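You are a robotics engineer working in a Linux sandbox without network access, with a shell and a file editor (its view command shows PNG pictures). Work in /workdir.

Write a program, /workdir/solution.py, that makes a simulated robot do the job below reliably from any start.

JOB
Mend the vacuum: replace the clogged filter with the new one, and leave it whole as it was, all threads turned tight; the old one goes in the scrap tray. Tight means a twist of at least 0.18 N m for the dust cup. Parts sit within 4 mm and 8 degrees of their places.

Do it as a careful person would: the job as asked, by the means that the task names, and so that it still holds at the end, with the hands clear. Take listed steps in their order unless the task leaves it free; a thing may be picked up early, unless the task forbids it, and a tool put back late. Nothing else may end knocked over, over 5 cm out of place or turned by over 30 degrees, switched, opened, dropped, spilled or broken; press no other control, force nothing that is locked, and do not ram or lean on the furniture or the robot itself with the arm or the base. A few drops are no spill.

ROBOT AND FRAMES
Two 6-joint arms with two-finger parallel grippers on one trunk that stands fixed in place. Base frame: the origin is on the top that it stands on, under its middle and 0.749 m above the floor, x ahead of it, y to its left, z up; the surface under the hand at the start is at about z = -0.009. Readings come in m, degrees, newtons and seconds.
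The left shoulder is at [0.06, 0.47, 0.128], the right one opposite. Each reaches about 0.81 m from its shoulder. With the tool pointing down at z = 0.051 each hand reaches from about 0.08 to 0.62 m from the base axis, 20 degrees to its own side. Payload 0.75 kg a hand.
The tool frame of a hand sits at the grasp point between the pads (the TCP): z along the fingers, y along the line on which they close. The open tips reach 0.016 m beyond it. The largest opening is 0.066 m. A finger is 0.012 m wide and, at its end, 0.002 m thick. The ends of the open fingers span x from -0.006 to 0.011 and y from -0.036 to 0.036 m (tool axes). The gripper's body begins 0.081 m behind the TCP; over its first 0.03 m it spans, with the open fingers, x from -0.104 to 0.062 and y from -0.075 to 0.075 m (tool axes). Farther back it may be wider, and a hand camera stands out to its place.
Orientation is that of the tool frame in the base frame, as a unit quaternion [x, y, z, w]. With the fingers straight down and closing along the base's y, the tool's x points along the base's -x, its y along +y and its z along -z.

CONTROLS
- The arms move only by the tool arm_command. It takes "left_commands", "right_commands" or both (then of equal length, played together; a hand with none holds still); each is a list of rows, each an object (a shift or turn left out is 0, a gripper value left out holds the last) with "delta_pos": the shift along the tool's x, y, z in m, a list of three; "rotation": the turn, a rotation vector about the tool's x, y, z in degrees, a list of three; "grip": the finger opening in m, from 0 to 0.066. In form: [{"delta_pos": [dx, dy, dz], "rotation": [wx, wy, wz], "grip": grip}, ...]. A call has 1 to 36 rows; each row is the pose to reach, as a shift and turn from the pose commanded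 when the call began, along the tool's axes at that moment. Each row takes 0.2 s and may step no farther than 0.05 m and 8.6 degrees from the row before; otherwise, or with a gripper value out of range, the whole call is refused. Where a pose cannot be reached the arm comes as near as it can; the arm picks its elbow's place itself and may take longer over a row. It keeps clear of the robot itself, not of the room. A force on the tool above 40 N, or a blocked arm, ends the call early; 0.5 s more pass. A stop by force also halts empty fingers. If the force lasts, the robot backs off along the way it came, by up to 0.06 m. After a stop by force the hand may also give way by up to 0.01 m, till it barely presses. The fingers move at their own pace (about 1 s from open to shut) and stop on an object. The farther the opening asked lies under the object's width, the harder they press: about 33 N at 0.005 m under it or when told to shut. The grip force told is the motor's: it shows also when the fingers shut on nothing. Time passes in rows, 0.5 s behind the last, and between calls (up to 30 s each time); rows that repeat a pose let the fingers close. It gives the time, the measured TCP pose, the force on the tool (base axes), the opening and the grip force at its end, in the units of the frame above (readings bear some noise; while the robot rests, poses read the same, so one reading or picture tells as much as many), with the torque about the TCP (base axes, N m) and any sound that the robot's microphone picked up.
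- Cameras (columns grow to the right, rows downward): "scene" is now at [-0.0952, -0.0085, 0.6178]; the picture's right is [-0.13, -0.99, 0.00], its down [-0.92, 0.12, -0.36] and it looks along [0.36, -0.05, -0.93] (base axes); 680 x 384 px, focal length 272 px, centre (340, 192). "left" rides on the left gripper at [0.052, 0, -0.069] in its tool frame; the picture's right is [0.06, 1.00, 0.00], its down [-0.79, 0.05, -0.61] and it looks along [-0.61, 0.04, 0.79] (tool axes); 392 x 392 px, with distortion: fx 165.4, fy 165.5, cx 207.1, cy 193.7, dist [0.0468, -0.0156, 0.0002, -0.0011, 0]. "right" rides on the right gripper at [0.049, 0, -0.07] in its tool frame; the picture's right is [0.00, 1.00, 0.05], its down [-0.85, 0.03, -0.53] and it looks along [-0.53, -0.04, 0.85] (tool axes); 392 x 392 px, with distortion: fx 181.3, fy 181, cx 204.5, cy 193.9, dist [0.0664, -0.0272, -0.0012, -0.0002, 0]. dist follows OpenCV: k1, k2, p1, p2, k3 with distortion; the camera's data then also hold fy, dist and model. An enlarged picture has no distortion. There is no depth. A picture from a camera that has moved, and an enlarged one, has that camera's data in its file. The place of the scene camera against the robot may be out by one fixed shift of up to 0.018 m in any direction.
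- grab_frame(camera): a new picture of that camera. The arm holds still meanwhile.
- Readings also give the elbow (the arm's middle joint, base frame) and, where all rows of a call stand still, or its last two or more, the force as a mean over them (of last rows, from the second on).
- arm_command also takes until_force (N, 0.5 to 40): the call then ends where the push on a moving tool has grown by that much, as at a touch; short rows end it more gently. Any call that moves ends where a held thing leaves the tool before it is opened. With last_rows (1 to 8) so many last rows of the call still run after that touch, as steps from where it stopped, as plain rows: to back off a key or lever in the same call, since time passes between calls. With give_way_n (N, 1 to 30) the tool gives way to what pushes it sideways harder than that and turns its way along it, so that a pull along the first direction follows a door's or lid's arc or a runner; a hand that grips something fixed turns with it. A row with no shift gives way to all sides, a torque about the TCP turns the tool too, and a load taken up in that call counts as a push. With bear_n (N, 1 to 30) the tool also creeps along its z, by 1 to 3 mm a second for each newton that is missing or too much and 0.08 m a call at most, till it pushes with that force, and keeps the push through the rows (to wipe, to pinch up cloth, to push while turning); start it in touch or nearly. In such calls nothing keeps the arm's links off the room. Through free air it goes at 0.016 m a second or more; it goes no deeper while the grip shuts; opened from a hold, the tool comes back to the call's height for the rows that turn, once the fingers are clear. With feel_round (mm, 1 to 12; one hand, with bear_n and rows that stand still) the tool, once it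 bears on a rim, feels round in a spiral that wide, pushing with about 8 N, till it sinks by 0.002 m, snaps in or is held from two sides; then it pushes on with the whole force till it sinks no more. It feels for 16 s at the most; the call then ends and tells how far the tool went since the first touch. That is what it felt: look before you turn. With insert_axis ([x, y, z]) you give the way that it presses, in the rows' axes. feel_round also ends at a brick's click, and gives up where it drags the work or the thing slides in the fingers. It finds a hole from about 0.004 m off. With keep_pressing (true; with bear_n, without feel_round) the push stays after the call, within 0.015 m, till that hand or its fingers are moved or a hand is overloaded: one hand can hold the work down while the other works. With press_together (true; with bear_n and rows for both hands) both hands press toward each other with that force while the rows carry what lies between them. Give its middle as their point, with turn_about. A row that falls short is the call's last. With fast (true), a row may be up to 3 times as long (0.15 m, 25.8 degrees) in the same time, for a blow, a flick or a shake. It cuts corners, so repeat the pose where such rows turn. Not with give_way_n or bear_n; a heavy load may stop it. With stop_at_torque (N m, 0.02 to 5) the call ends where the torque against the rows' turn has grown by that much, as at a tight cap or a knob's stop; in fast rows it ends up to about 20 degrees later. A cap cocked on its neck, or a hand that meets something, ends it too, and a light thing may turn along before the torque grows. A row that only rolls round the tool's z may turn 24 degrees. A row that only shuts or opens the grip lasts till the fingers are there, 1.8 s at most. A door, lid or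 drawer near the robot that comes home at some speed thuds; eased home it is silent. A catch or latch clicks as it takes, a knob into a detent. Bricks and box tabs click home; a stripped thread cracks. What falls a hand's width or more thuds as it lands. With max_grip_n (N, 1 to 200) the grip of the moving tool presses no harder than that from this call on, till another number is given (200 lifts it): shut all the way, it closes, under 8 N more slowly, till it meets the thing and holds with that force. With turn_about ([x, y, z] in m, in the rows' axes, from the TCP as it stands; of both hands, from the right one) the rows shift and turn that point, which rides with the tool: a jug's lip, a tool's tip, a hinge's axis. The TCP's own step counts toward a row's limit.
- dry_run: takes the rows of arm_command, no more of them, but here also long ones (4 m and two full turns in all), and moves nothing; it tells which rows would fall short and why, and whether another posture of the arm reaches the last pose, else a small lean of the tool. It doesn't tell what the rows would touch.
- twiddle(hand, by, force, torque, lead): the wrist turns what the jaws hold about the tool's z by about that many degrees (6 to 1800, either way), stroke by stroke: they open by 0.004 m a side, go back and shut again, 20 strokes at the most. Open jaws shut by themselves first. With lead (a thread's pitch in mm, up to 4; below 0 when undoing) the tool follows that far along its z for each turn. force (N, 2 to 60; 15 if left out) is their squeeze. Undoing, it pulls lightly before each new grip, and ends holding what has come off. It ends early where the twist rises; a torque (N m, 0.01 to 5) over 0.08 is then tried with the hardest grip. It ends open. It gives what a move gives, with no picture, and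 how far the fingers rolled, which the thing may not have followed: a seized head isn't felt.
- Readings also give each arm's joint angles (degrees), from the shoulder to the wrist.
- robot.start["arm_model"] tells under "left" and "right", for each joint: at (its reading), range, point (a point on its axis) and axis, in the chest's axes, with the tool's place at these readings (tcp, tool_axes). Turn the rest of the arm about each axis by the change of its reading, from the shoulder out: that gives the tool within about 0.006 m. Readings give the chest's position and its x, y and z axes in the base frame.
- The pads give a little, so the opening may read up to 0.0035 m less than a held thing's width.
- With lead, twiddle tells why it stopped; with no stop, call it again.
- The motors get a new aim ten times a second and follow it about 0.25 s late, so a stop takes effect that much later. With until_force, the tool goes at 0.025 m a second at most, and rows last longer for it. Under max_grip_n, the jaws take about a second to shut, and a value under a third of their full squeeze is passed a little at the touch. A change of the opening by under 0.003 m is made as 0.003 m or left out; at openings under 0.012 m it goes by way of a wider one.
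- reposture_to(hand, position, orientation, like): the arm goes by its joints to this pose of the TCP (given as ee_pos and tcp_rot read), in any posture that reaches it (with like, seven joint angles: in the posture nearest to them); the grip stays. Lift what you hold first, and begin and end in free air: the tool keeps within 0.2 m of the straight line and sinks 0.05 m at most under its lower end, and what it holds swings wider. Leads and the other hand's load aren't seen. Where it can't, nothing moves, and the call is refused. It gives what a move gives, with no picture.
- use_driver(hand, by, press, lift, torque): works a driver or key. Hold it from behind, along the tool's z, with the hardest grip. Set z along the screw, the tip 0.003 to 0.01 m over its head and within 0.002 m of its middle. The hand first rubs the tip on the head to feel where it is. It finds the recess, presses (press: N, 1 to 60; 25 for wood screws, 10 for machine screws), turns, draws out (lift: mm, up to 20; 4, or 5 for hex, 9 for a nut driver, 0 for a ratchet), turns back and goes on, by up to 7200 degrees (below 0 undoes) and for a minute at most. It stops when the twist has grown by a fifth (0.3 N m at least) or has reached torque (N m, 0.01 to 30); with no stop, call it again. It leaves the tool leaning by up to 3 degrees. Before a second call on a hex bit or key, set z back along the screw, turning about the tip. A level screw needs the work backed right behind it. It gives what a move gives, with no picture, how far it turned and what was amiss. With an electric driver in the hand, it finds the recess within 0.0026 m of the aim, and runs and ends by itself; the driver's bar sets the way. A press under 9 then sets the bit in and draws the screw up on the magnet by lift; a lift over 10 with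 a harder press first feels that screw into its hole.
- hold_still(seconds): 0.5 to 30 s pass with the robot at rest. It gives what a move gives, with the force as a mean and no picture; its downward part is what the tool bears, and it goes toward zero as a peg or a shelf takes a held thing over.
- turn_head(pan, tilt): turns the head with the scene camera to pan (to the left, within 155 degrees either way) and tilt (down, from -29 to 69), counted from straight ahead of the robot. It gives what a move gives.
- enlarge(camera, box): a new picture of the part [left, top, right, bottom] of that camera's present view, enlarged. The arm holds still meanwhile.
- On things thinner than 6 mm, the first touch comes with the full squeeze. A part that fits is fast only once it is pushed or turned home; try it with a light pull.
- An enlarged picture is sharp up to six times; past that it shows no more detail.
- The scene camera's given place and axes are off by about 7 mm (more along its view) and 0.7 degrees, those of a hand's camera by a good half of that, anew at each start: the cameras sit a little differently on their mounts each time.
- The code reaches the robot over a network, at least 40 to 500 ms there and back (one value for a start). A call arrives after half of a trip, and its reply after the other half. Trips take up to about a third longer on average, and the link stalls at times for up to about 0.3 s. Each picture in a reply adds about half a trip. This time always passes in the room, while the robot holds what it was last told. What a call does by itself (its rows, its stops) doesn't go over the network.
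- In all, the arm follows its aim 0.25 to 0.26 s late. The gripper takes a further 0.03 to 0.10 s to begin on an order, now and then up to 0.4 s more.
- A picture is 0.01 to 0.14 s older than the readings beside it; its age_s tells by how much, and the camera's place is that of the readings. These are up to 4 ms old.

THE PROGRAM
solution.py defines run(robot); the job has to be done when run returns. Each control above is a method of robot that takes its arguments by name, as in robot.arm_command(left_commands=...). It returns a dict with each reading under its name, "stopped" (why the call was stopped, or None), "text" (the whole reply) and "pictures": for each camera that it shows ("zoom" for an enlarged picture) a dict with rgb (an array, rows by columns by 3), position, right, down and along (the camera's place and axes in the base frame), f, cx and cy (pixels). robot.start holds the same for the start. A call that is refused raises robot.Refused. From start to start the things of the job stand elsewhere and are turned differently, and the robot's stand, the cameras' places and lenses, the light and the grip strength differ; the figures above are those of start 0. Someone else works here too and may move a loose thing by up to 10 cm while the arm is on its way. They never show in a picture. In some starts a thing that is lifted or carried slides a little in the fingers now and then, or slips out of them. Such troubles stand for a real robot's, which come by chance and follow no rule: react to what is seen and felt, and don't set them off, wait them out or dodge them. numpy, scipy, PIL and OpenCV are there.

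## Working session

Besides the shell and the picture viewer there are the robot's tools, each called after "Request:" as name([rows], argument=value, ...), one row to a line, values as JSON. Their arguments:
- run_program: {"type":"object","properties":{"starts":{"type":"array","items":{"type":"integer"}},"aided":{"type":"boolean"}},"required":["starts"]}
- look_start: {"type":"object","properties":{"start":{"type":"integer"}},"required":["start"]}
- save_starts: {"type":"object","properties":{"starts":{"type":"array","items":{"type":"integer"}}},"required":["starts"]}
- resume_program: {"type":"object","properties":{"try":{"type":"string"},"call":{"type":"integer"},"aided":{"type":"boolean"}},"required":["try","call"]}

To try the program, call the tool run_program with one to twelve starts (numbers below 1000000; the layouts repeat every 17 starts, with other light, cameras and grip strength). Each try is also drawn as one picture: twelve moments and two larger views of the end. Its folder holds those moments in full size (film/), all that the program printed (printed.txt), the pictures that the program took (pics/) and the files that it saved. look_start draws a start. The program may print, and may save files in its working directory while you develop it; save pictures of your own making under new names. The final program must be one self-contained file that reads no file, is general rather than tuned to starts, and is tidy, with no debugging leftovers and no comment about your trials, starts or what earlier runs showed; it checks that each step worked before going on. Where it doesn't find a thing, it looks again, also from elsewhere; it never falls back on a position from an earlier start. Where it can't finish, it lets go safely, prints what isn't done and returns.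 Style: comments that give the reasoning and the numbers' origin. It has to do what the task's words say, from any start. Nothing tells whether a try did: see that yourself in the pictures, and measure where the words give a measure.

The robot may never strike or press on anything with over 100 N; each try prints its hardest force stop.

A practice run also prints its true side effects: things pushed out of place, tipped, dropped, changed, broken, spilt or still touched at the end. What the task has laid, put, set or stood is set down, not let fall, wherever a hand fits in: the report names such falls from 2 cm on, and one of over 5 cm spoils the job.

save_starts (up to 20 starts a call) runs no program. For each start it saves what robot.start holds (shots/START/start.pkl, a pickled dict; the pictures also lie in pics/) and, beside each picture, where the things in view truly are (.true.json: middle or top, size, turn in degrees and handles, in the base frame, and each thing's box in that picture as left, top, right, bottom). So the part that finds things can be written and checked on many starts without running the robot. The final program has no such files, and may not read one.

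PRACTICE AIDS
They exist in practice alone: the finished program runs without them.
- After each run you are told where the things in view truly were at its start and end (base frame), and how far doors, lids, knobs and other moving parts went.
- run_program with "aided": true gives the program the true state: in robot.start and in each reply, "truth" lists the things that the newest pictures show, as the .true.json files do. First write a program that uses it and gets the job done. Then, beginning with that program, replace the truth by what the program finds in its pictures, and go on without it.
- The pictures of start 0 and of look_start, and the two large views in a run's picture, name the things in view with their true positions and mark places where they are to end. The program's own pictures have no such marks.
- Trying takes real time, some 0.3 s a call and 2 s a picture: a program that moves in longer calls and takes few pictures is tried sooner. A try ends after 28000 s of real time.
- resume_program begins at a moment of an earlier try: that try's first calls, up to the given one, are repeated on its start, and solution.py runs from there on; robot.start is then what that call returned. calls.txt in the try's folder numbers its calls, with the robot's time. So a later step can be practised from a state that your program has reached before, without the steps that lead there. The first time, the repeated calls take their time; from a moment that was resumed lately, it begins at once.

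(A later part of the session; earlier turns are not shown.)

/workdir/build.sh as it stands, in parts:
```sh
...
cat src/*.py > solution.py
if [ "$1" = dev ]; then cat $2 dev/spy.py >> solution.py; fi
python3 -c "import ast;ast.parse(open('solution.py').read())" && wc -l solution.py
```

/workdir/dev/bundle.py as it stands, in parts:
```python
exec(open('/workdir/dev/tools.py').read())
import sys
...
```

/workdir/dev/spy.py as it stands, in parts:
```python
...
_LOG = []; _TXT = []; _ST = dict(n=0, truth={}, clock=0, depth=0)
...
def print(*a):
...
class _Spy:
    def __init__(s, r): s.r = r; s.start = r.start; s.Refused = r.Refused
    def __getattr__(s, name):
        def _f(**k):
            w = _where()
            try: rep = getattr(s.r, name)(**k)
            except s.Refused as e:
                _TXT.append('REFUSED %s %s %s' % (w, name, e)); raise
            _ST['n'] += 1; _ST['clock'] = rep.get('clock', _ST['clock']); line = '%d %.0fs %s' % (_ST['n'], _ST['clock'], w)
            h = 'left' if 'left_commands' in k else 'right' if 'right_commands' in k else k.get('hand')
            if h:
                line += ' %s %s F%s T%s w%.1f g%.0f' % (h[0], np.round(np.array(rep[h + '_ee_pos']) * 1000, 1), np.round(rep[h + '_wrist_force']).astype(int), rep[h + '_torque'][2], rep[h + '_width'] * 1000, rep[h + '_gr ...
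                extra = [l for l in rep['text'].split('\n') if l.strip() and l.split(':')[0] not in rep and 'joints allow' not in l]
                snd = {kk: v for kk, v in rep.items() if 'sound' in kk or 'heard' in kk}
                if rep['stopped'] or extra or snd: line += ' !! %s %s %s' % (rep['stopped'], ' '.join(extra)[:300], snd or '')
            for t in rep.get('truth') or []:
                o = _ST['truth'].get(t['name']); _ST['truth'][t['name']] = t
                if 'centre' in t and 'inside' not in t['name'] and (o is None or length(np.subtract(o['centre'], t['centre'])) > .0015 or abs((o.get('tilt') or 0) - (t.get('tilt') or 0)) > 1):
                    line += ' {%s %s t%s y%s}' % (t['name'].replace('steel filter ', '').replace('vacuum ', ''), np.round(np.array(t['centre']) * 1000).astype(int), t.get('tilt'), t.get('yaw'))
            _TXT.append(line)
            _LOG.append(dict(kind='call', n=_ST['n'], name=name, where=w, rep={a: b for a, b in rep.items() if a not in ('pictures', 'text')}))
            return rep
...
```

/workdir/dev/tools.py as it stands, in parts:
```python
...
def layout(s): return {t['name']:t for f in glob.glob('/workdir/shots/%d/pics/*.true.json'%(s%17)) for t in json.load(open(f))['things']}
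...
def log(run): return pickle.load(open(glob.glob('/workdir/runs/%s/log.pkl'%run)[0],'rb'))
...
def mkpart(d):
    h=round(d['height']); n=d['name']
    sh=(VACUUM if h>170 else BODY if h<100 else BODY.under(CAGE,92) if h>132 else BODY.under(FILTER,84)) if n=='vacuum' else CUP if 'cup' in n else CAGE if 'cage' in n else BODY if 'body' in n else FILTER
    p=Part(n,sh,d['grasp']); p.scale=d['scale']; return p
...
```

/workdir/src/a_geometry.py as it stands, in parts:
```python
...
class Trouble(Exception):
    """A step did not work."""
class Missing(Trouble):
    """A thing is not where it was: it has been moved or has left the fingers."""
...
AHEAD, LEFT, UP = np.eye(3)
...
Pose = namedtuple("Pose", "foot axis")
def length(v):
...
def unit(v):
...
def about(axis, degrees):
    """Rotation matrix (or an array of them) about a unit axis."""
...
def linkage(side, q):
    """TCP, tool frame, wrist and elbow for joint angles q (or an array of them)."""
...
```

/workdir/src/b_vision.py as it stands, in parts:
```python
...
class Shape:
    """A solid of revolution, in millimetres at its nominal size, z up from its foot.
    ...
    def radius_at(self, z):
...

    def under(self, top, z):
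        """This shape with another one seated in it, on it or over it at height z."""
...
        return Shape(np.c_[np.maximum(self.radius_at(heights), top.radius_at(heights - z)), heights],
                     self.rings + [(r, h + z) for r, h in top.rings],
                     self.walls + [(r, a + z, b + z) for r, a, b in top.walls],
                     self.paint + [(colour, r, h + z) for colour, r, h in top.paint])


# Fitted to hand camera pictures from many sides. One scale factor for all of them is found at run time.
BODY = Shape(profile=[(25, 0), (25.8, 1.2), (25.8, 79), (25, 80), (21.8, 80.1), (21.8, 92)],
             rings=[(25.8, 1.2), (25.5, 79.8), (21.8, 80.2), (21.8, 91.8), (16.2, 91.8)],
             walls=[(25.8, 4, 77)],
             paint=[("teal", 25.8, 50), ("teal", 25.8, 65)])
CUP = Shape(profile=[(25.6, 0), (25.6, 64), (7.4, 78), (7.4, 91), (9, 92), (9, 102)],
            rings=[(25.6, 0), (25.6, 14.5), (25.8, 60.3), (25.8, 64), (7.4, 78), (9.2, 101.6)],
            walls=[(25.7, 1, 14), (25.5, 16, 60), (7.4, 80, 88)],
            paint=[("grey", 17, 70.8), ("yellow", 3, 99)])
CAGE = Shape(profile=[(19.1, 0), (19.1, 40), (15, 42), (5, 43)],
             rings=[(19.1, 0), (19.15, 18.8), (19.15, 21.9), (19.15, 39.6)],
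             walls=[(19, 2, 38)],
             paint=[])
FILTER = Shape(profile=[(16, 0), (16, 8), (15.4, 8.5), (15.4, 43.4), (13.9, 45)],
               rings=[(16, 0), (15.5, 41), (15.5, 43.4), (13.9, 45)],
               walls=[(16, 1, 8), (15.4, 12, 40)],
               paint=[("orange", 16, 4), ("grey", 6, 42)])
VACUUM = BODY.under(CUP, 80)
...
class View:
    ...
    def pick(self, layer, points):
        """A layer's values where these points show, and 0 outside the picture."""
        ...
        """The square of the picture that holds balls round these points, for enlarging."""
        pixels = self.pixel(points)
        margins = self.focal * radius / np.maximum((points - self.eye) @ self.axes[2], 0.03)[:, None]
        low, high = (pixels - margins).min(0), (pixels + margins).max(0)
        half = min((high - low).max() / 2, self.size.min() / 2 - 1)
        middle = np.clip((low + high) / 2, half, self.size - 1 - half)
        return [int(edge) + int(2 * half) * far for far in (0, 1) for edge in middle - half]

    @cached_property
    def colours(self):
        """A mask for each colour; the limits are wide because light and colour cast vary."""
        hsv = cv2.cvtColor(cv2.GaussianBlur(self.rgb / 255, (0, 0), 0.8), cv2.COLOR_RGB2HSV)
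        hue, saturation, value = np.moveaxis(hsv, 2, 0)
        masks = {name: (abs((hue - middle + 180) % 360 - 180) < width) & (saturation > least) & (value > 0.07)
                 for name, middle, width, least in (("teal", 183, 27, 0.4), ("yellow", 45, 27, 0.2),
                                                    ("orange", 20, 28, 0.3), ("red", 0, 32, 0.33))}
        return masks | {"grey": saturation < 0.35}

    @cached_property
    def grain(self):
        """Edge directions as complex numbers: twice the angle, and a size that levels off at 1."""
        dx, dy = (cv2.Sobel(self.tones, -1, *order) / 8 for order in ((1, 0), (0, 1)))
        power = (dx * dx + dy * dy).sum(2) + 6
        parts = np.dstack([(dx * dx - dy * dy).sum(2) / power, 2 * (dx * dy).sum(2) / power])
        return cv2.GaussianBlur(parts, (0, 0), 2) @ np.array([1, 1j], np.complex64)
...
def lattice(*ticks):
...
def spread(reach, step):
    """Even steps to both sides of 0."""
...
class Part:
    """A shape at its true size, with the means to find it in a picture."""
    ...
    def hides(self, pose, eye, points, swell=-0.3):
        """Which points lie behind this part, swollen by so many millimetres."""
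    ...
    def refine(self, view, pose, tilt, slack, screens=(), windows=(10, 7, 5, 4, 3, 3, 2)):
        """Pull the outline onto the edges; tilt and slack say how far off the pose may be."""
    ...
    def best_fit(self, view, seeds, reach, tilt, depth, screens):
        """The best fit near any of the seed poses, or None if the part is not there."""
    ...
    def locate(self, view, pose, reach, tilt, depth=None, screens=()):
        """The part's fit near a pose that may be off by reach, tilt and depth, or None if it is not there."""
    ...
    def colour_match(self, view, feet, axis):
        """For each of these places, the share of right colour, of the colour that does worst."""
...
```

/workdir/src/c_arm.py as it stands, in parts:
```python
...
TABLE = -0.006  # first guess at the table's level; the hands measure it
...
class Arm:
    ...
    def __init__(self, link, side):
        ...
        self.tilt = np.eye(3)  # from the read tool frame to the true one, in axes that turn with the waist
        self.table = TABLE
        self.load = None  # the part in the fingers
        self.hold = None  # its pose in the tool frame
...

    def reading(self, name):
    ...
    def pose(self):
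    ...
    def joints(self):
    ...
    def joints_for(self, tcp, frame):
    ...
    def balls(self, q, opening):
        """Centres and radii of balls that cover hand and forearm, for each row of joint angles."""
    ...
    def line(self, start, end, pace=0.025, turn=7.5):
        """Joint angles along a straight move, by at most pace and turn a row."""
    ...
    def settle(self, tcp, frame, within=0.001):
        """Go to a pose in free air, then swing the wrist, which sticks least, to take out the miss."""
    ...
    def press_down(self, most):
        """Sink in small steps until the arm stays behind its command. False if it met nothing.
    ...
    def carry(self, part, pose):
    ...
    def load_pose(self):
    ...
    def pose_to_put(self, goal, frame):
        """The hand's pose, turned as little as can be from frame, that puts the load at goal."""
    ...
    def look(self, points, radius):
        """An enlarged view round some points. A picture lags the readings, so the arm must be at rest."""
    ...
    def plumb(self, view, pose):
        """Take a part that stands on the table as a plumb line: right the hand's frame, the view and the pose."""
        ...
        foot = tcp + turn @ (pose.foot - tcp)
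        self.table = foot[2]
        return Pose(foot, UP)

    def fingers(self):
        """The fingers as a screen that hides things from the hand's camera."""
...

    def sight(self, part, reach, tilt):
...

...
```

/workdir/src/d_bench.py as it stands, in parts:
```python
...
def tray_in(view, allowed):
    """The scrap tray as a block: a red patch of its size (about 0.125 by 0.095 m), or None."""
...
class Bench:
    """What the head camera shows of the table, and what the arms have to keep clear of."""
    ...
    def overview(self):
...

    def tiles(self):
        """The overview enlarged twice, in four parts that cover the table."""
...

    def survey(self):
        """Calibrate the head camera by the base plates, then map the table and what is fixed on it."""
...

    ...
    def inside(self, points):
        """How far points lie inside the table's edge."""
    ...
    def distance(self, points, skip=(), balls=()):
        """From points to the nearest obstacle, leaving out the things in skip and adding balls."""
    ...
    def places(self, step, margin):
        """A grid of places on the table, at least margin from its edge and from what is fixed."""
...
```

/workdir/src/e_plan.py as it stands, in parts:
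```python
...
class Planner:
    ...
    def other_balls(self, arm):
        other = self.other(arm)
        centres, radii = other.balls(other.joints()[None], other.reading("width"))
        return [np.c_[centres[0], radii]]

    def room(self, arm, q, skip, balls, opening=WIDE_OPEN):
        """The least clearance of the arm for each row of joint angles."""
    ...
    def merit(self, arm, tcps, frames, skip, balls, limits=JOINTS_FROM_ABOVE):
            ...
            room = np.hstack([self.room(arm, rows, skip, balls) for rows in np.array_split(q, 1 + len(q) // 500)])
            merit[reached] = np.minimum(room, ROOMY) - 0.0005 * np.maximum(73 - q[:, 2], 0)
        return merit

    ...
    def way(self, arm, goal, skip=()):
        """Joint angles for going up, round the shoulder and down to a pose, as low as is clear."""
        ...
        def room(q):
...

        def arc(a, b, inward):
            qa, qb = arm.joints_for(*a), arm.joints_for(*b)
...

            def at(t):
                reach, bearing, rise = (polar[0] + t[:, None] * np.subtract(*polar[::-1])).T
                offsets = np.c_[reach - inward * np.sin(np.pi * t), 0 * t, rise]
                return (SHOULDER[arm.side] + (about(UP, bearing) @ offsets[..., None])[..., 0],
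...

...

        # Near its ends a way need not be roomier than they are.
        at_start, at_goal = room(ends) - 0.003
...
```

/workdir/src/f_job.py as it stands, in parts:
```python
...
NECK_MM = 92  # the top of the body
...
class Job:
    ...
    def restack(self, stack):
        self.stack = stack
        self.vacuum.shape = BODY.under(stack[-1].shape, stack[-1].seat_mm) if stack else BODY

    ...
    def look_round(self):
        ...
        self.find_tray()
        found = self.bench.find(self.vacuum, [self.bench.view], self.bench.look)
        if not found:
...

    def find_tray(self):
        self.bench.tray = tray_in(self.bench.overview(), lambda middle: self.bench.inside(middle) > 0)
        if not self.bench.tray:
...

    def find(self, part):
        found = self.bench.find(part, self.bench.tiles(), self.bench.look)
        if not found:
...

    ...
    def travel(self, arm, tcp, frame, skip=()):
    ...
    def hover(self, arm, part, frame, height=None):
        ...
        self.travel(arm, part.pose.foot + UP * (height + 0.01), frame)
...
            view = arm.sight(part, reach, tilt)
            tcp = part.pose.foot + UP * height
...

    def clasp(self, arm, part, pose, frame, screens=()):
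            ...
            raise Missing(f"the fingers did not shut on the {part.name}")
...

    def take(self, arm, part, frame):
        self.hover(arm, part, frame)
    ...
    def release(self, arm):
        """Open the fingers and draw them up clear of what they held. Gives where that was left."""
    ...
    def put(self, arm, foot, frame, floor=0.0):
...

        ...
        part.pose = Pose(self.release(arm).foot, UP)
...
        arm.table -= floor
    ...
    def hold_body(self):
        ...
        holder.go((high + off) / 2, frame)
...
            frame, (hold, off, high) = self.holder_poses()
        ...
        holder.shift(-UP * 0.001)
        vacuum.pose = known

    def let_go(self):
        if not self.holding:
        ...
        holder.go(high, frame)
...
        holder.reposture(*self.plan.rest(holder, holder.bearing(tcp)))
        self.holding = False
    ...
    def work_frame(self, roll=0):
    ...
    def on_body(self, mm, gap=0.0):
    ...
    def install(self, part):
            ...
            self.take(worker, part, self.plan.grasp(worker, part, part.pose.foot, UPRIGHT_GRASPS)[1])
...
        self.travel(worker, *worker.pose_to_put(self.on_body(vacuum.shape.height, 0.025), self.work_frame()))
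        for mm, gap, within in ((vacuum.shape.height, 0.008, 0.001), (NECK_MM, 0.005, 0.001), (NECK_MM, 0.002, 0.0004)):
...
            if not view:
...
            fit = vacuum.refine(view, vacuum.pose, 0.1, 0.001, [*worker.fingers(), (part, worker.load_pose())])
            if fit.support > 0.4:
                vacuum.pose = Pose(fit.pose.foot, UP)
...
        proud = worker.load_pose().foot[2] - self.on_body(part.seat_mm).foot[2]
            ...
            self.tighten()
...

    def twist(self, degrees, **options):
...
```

View /tmp/a.png

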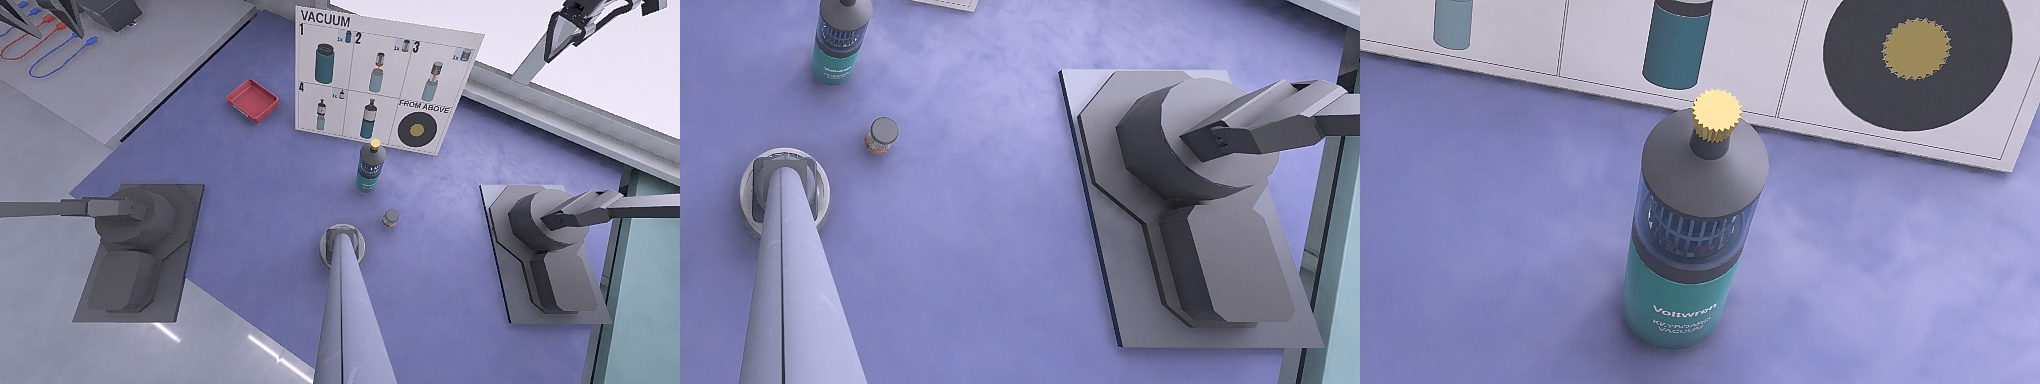

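```bash
cd /workdir && python3 - <<'EOF'
p='src/b_vision.py'; s=open(p).read()
s=s.replace("rings=[(25.8, 1.2), (25.5, 79.8), (21.8, 80.2), (21.8, 91.8), (16.2, 91.8)]","rings=[(25.7, 0.7), (25.5, 80), (21.8, 80.1), (21.8, 91.9), (16.2, 91.9)]")
s=s.replace("profile=[(25, 0), (25.8, 1.2),","profile=[(25, 0), (25.8, 1),")
s=s.replace("profile=[(25.6, 0), (25.6, 64),","profile=[(25.3, 0), (25.3, 60), (25.8, 60.3), (25.8, 64),")
s=s.replace("rings=[(25.6, 0), (25.6, 14.5), (25.8, 60.3), (25.8, 64), (7.4, 78), (9.2, 101.6)]","rings=[(25.55, 0), (25.2, 14.7), (25.8, 60.3), (25.7, 64.1), (7.8, 77.9), (9.3, 101.3)]").replace("(7.4, 80, 88)","(7.5, 80, 88)")
s=s.replace("rings=[(19.1, 0), (19.15, 18.8), (19.15, 21.9), (19.15, 39.6)]","rings=[(18.95, 0), (19.1, 18.7), (19.1, 21.7), (19.1, 39.3)]")
old=s[s.index('    def under(self'):s.index('# Fitted to hand camera pictures from many')]
new='''    def under(self, top, z, loose=False):
        """This shape with another one seated at height z. A loose one may sit off centre, so it only hides."""
        heights = np.arange(0, z + top.height + 0.1, 0.5)
        profile = np.c_[np.maximum(self.radius_at(heights), top.radius_at(heights - z)), heights]
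        if loose:
            return Shape(profile, self.rings, self.walls, self.paint)
        return Shape(profile, self.rings + [(r, h + z) for r, h in top.rings],
                     self.walls + [(r, a + z, b + z) for r, a, b in top.walls],
                     self.paint + [(colour, r, h + z) for colour, r, h in top.paint])


'''
s=s.replace(old,new)
s=s.replace('''    @cached_property
    def grain(self):''','''    @cached_property
    def oddness(self):
        """How much each pixel differs from its wider surroundings (0..1)."""
        surroundings = cv2.medianBlur(np.minimum(self.tones, 255).astype(np.uint8), 61)
        power = length(self.tones - surroundings) ** 2
        return power / (power + 20 ** 2)

    @cached_property
    def grain(self):''')
open(p,'w').write(s)

p='src/d_bench.py'; s=open(p).read()
old=s[s.index('    def tiles(self'):s.index('    def survey(self')]; s=s.replace(old,'')
old=s[s.index('    def find(self'):]
new='''    def hints(self, part, view):
        """Places where something of the part's size stands out from the table, the likeliest first."""
        feet = self.places(0.004, 0.006)
        middles = feet + UP * min(part.height / 2, 0.05)
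        circle = about(UP, np.arange(0, 360, 30))[..., 0] * part.radius
        inner, outer = (view.pick(view.oddness, middles[:, None] + size * circle).mean(1) for size in (0.5, 2.2))
        merits = inner - outer + part.colour_match(view, feet, UP)
        feet, middles, merits = (values[merits > 0.2] for values in (feet, middles, merits))
        # Known things stand out too, so what lies in line with them comes last.
        sight = middles[:, None] + unit(view.eye - middles)[:, None] * np.arange(-0.03, 0.3, 0.01)[:, None]
        merits[self.distance(sight, skip=[part]).min(1, initial=1) < 0.008] *= 0.3
        for _ in range(6):
            if merits.any():
                foot = feet[merits.argmax()]
                merits[length(feet - foot) < 0.035] = 0
                yield foot

    def find(self, part, view, look):
        """Check the hints of a part in a view by a close look at each. Gives that close view and the pose, or None."""
        for foot in self.hints(part, view):
            close = look([foot, foot + UP * part.height], part.radius + 0.025)
            fit = part.locate(close, Pose(foot, UP), reach=0.025, tilt=1, depth=0.08 * length(foot - close.eye))
            if fit and fit.support > 0.6 and part.colour_match(close, fit.pose.foot[None], fit.pose.axis)[0] > 0.3:
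                return close, fit.pose
        return None


'''
s=s.replace(old,new)
open(p,'w').write(s)

p='src/e_plan.py'; s=open(p).read()
s=s.replace('''        other = self.other(arm)
        centres, radii = other.balls(other.joints()[None], other.reading("width"))
        return [np.c_[centres[0], radii]]''','''        """The other arm, swollen by what the two arms' readings may differ."""
        other = self.other(arm)
        centres, radii = other.balls(other.joints()[None], other.reading("width"))
        return [np.c_[centres[0], radii + 0.01]]''')
s=s.replace("0.0005 * np.maximum(73 - q[:, 2], 0)","0.0007 * np.maximum(73 - q[:, 2], 0)")
s=s.replace("def arc(a, b, inward):","def arc(a, b, inward, hump):")
s=s.replace("offsets = np.c_[reach - inward * np.sin(np.pi * t), 0 * t, rise]","offsets = np.c_[reach, 0 * t, rise] + np.sin(np.pi * t)[:, None] * [-inward, 0, hump]")
old=s[s.index("        # Near its ends a way"):]
new='''        def raised(tcp, frame, level):
            """The pose lifted to a level, or as far toward it as the joints allow."""
            tcps = tcp + UP * np.linspace(0, max(level - tcp[2], 0), 20)[:, None]
            q = arm.joints_for(tcps, frame)
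            return tcps[np.cumprod(((q > low + 2) & (q < high - 2)).all(1)).sum() - 1], frame

        # Near its ends a way need not be roomier than they are.
        at_start, at_goal = room(ends) - 0.003
        ways = []
        for level, inward in lattice(np.arange(0, 0.37, 0.02), [0, 0.07, 0.14]):
            a, b = raised(*start, level), raised(*goal, level)
            path = np.vstack([arm.line(start, a)] * int(a[0][2] > start[0][2])
                             + [arc(a, b, inward, max(level - (a[0][2] + b[0][2]) / 2, 0))]
                             + [arm.line(b, goal)] * int(b[0][2] > goal[0][2]))
            if ((path > low) & (path < high)).all():
                tcps = linkage(arm.side, path)[0]
                needed = np.minimum(0.025, np.minimum(at_start + 0.15 * length(tcps - start[0]),
                                                      at_goal + 0.15 * length(tcps - goal[0])))
                ways.append(((needed - room(path)).max(), path))
                if ways[-1][0] <= 0:
                    break
        lack, path = min(ways, key=lambda way: way[0] + 2e-5 * len(way[1]), default=(1, None))
        if lack > 0.014:
            raise Trouble(f"the {arm.side} arm has no clear way")
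        return path


'''
s=s.replace(old,new)
open(p,'w').write(s)

p='src/c_arm.py'; s=open(p).read()
s=s.replace('''        self.table = TABLE
''','''        self.doubt = 6.0  # degrees by which that tilt may be off
        self.table = TABLE
''')
s=s.replace('''        self.table = foot[2]
''','''        self.table, self.doubt = foot[2], 1.0
''')
old=s[s.index("    def sight(self"):]
new='''    def sight(self, part, reach):
        """Find a part that stands on the table within reach of where it is thought to be."""
        foot = part.pose.foot
        view = self.look([foot, foot + UP * part.height], part.radius + reach + 0.004)
        fit = part.locate(view, part.pose, reach, self.doubt, min(reach, 0.015), self.fingers())
        if not fit or fit.support < 0.65:
            fit = part.locate(view, part.pose, reach, 6, min(reach, 0.015), self.fingers())
        if not fit or abs(fit.pose.foot[2] - foot[2]) > 0.022:
            part.pose = None
            raise Missing(f"the {part.name} is not where it was")
        part.pose = self.plumb(view, fit.pose)
        return view

    def sight_load(self, *also):
        """See how the load sits in the fingers: it may have slid down or swung about the pads."""
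        part, pose, (tcp, frame) = self.load, self.load_pose(), self.pose()
        view = self.look([pose.foot - UP * 0.02, tcp, *also], part.radius + 0.012)
        fit = part.refine(view, pose, 0.5, 0.001, self.fingers(), windows=(6, 4, 3, 3, 2))
        for enough, swings in ((0.7, spread(7, 7)), (0.5, spread(70, 7))):
            if fit.support < enough:
                seeds = [Pose(tcp + turn @ (pose.foot - UP * slide - tcp), turn @ pose.axis)
                         for slide in np.arange(0, 0.03, 0.005) for turn in about(frame[:, 1], swings)]
                moved = part.best_fit(view, seeds, reach=0.006, tilt=4, depth=0.003, screens=self.fingers())
                fit = moved if moved and moved.support > fit.support + 0.1 else fit
        if fit.support < 0.45:
            raise Trouble(f"the {part.name} cannot be made out in the fingers")
        self.carry(part, fit.pose)
        return view


'''
s=s.replace(old,new)
open(p,'w').write(s)

p='src/f_job.py'; s=open(p).read()
s=s.replace("BODY.under(stack[-1].shape, stack[-1].seat_mm) if stack else BODY","BODY\n        for part in stack[-1:]:\n            self.vacuum.shape = BODY.under(part.shape, part.seat_mm, loose=part is not self.cup)")
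s=s.replace("self.bench.find(self.vacuum, [self.bench.view],","self.bench.find(self.vacuum, self.bench.view,").replace("self.bench.tiles()","self.bench.overview()")
s=s.replace('''        for reach, tilt in ((0.03, 6), (0.006, 2), (0.006, 2)):
            view = arm.sight(part, reach, tilt)''','''        for reach in (0.03, 0.006, 0.006):
            view = arm.sight(part, reach)''')
s=s.replace("arm.sight(part, 0.008, 3)","arm.sight(part, 0.008)").replace("worker.sight(vacuum, 0.005, 2)","worker.sight(vacuum, 0.005)")
s=s.replace('''        for share, reach, tilt in ((0, 0.03, 6), (0.5, 0.008, 2), (0.93, 0.005, 1)):
            holder.sight(vacuum, reach, tilt)''','''        holder.doubt = 6.0
        for share, reach in ((0, 0.03), (0.5, 0.008), (0.93, 0.005)):
            holder.sight(vacuum, reach)''')
s=s.replace("        holder.tilt = np.eye(3)\n","        holder.tilt, holder.doubt, holder.table = np.eye(3), 6.0, TABLE\n")
s=s.replace('''        arm.carry(part, fit.pose)
        part.pose = None''','''        arm.carry(part, fit.pose)
        # The pads have centred the part between them and squared it.
        arm.hold = Pose(arm.hold.foot * [1, 0, 1], unit(arm.hold.axis * [1, 0, 1]))
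        part.pose = None''')
old=s[s.index("        worker.tilt = self.work_tilt\n"):s.index("        worker.press_down(0.02)")]
new='''        worker.tilt = self.work_tilt
        worker.sight_load()
        self.travel(worker, *worker.pose_to_put(self.on_body(vacuum.shape.height, 0.03), self.work_frame()))
        for mm, gap, tilt, within in ((vacuum.shape.height, 0.008, 1, 0.001), (NECK_MM, 0.006, 0.05, 0.001),
                                      (NECK_MM, 0.003, 0.05, 0.0004)):
            view = worker.sight_load(vacuum.pose.foot)
            fit = vacuum.locate(view, vacuum.pose, 0.002, tilt, 0, [*worker.fingers(), (part, worker.load_pose())])
            if fit:
                vacuum.pose = worker.plumb(view, fit.pose)
            worker.settle(*worker.pose_to_put(self.on_body(mm, gap), self.work_frame()), within)
        self.holder.look([self.holder.pose()[0] + UP * 0.04], 0.04)
'''
s=s.replace(old,new)
s=s.replace('''        self.release(worker)
        worker.sight(''','''        self.release(worker)
        self.holder.look([self.holder.pose()[0] + UP * 0.05], 0.055)
        worker.sight(''').replace('''        vacuum.pose = known
''','''        vacuum.pose = known
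        self.holder.look([self.holder.pose()[0] + UP * 0.05], 0.055)
''')
open(p,'w').write(s)

p='dev/spy.py'; s=open(p).read()
s=s.replace("rep={a: b for a, b in rep.items() if a not in ('pictures', 'text')}))","rep=rep, args=k))").replace("s.Refused = r.Refused\n","s.Refused = r.Refused; _LOG.append(dict(kind='start', n=0, rep=r.start))\n")
open(p,'w').write(s)
p='dev/tools.py'; s=open(p).read()
s=s.replace("BODY.under(CAGE,92) if h>132 else BODY.under(FILTER,84)","BODY.under(CAGE,92,True) if h>132 else BODY.under(FILTER,84,True)")
open(p,'w').write(s)
EOF
cat > dev/t6.py <<'EOF'
exec(open('dev/tools.py').read())
class FL:
    def __init__(s,p): s.p=p
    def call(s,c,**k): return dict(pictures=dict(scene=s.p))
PP={int(d[-2:]):[e for e in pickle.load(open(d+'/log.pkl','rb')) if e['tag']=='full'][0]['pic'] for d in glob.glob('runs/012_*')}
for d in sorted(glob.glob('runs/0*')):
    if int(d[5:8])>=15:
        es=[v for v in log(d[5:]) if v['kind']=='view' and 'survey' in v['where']]
        if len(es)>1: e=es[1]; PP[int(d[14:])]=dict(e['pic'],position=e['eye'],right=e['axes'][0],down=e['axes'][1],along=e['axes'][2])
for n in sorted(PP):
    B=Bench(FL(PP[n])); B.survey(); B.tray=tray_in(B.view,lambda p:B.inside(p)>0); T=layout(n); out=[]
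    V,F=Part('v',VACUUM,128),Part('f',FILTER,31); B.parts=[V,F]; t=time.time()
    for p,nm in((V,'vacuum body'),(F,'new filter')):
        c=np.r_[T[nm]['centre'][:2] if nm in T else (.407,-.326),TABLE]
        out.append([round(length(h-c)*1000) for h in B.hints(p,B.view)]); p.pose=Pose(c,UP)
    print(n,*out,'%.1fs'%(time.time()-t))
EOF
python3 dev/t6.py
```

```text
0 [7, 149, 770, 424, 97, 410] [12, 564, 667, 688, 571, 565] 0.8s
1 [9, 134, 655, 286, 585, 430] [552, 3, 508, 33, 535, 483] 1.0s
2 [7, 414, 116, 572, 581, 287] [747, 734, 13, 728, 487, 726] 1.0s
3 [9, 212, 440, 441, 442, 45] [1, 745, 694, 977, 316, 37] 1.0s
4 [11, 822, 265, 469, 381, 385] [199, 804, 700, 19, 546, 728] 1.1s
7 [6, 496, 573, 515, 232, 49] [8, 145, 300, 951, 614, 922] 1.0s
17 [7, 140, 473, 227, 431, 452] [8, 591, 672, 469, 385, 552] 0.8s
18 [4, 134, 285, 435, 585, 585] [7, 30, 486, 491, 503, 773] 0.9s
19 [7, 414, 116, 570, 30, 427] [5, 735, 751, 455, 732, 742] 0.9s
20 [6, 220, 304, 434, 442, 446] [5, 1090, 970, 381, 321, 33] 0.9s
22 [2, 188, 857, 694, 420, 465] [662, 18, 605, 1028, 22, 698] 1.3s
23 [9, 175, 208, 653, 40, 91] [235, 10, 888, 835, 29, 472] 1.1s
24 [4, 569, 757, 486, 507, 232] [545, 1011, 12, 353, 950, 922] 1.1s
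25 [10, 938, 638, 430, 366, 369] [605, 393, 552, 375, 566, 619] 1.1s
26 [3, 398, 427, 596, 593, 600] [7, 1030, 1032, 1089, 1056, 1046] 1.1s
27 [21, 118, 963, 317, 330, 65] [1092, 98, 1034, 636, 956, 953] 1.0s
29 [8, 427, 102, 458, 356, 308] [140, 7, 693, 655, 370, 649] 0.7s
32 [2, 266, 571, 64, 504, 519] [5, 928, 33, 863, 868, 863] 1.1s
```

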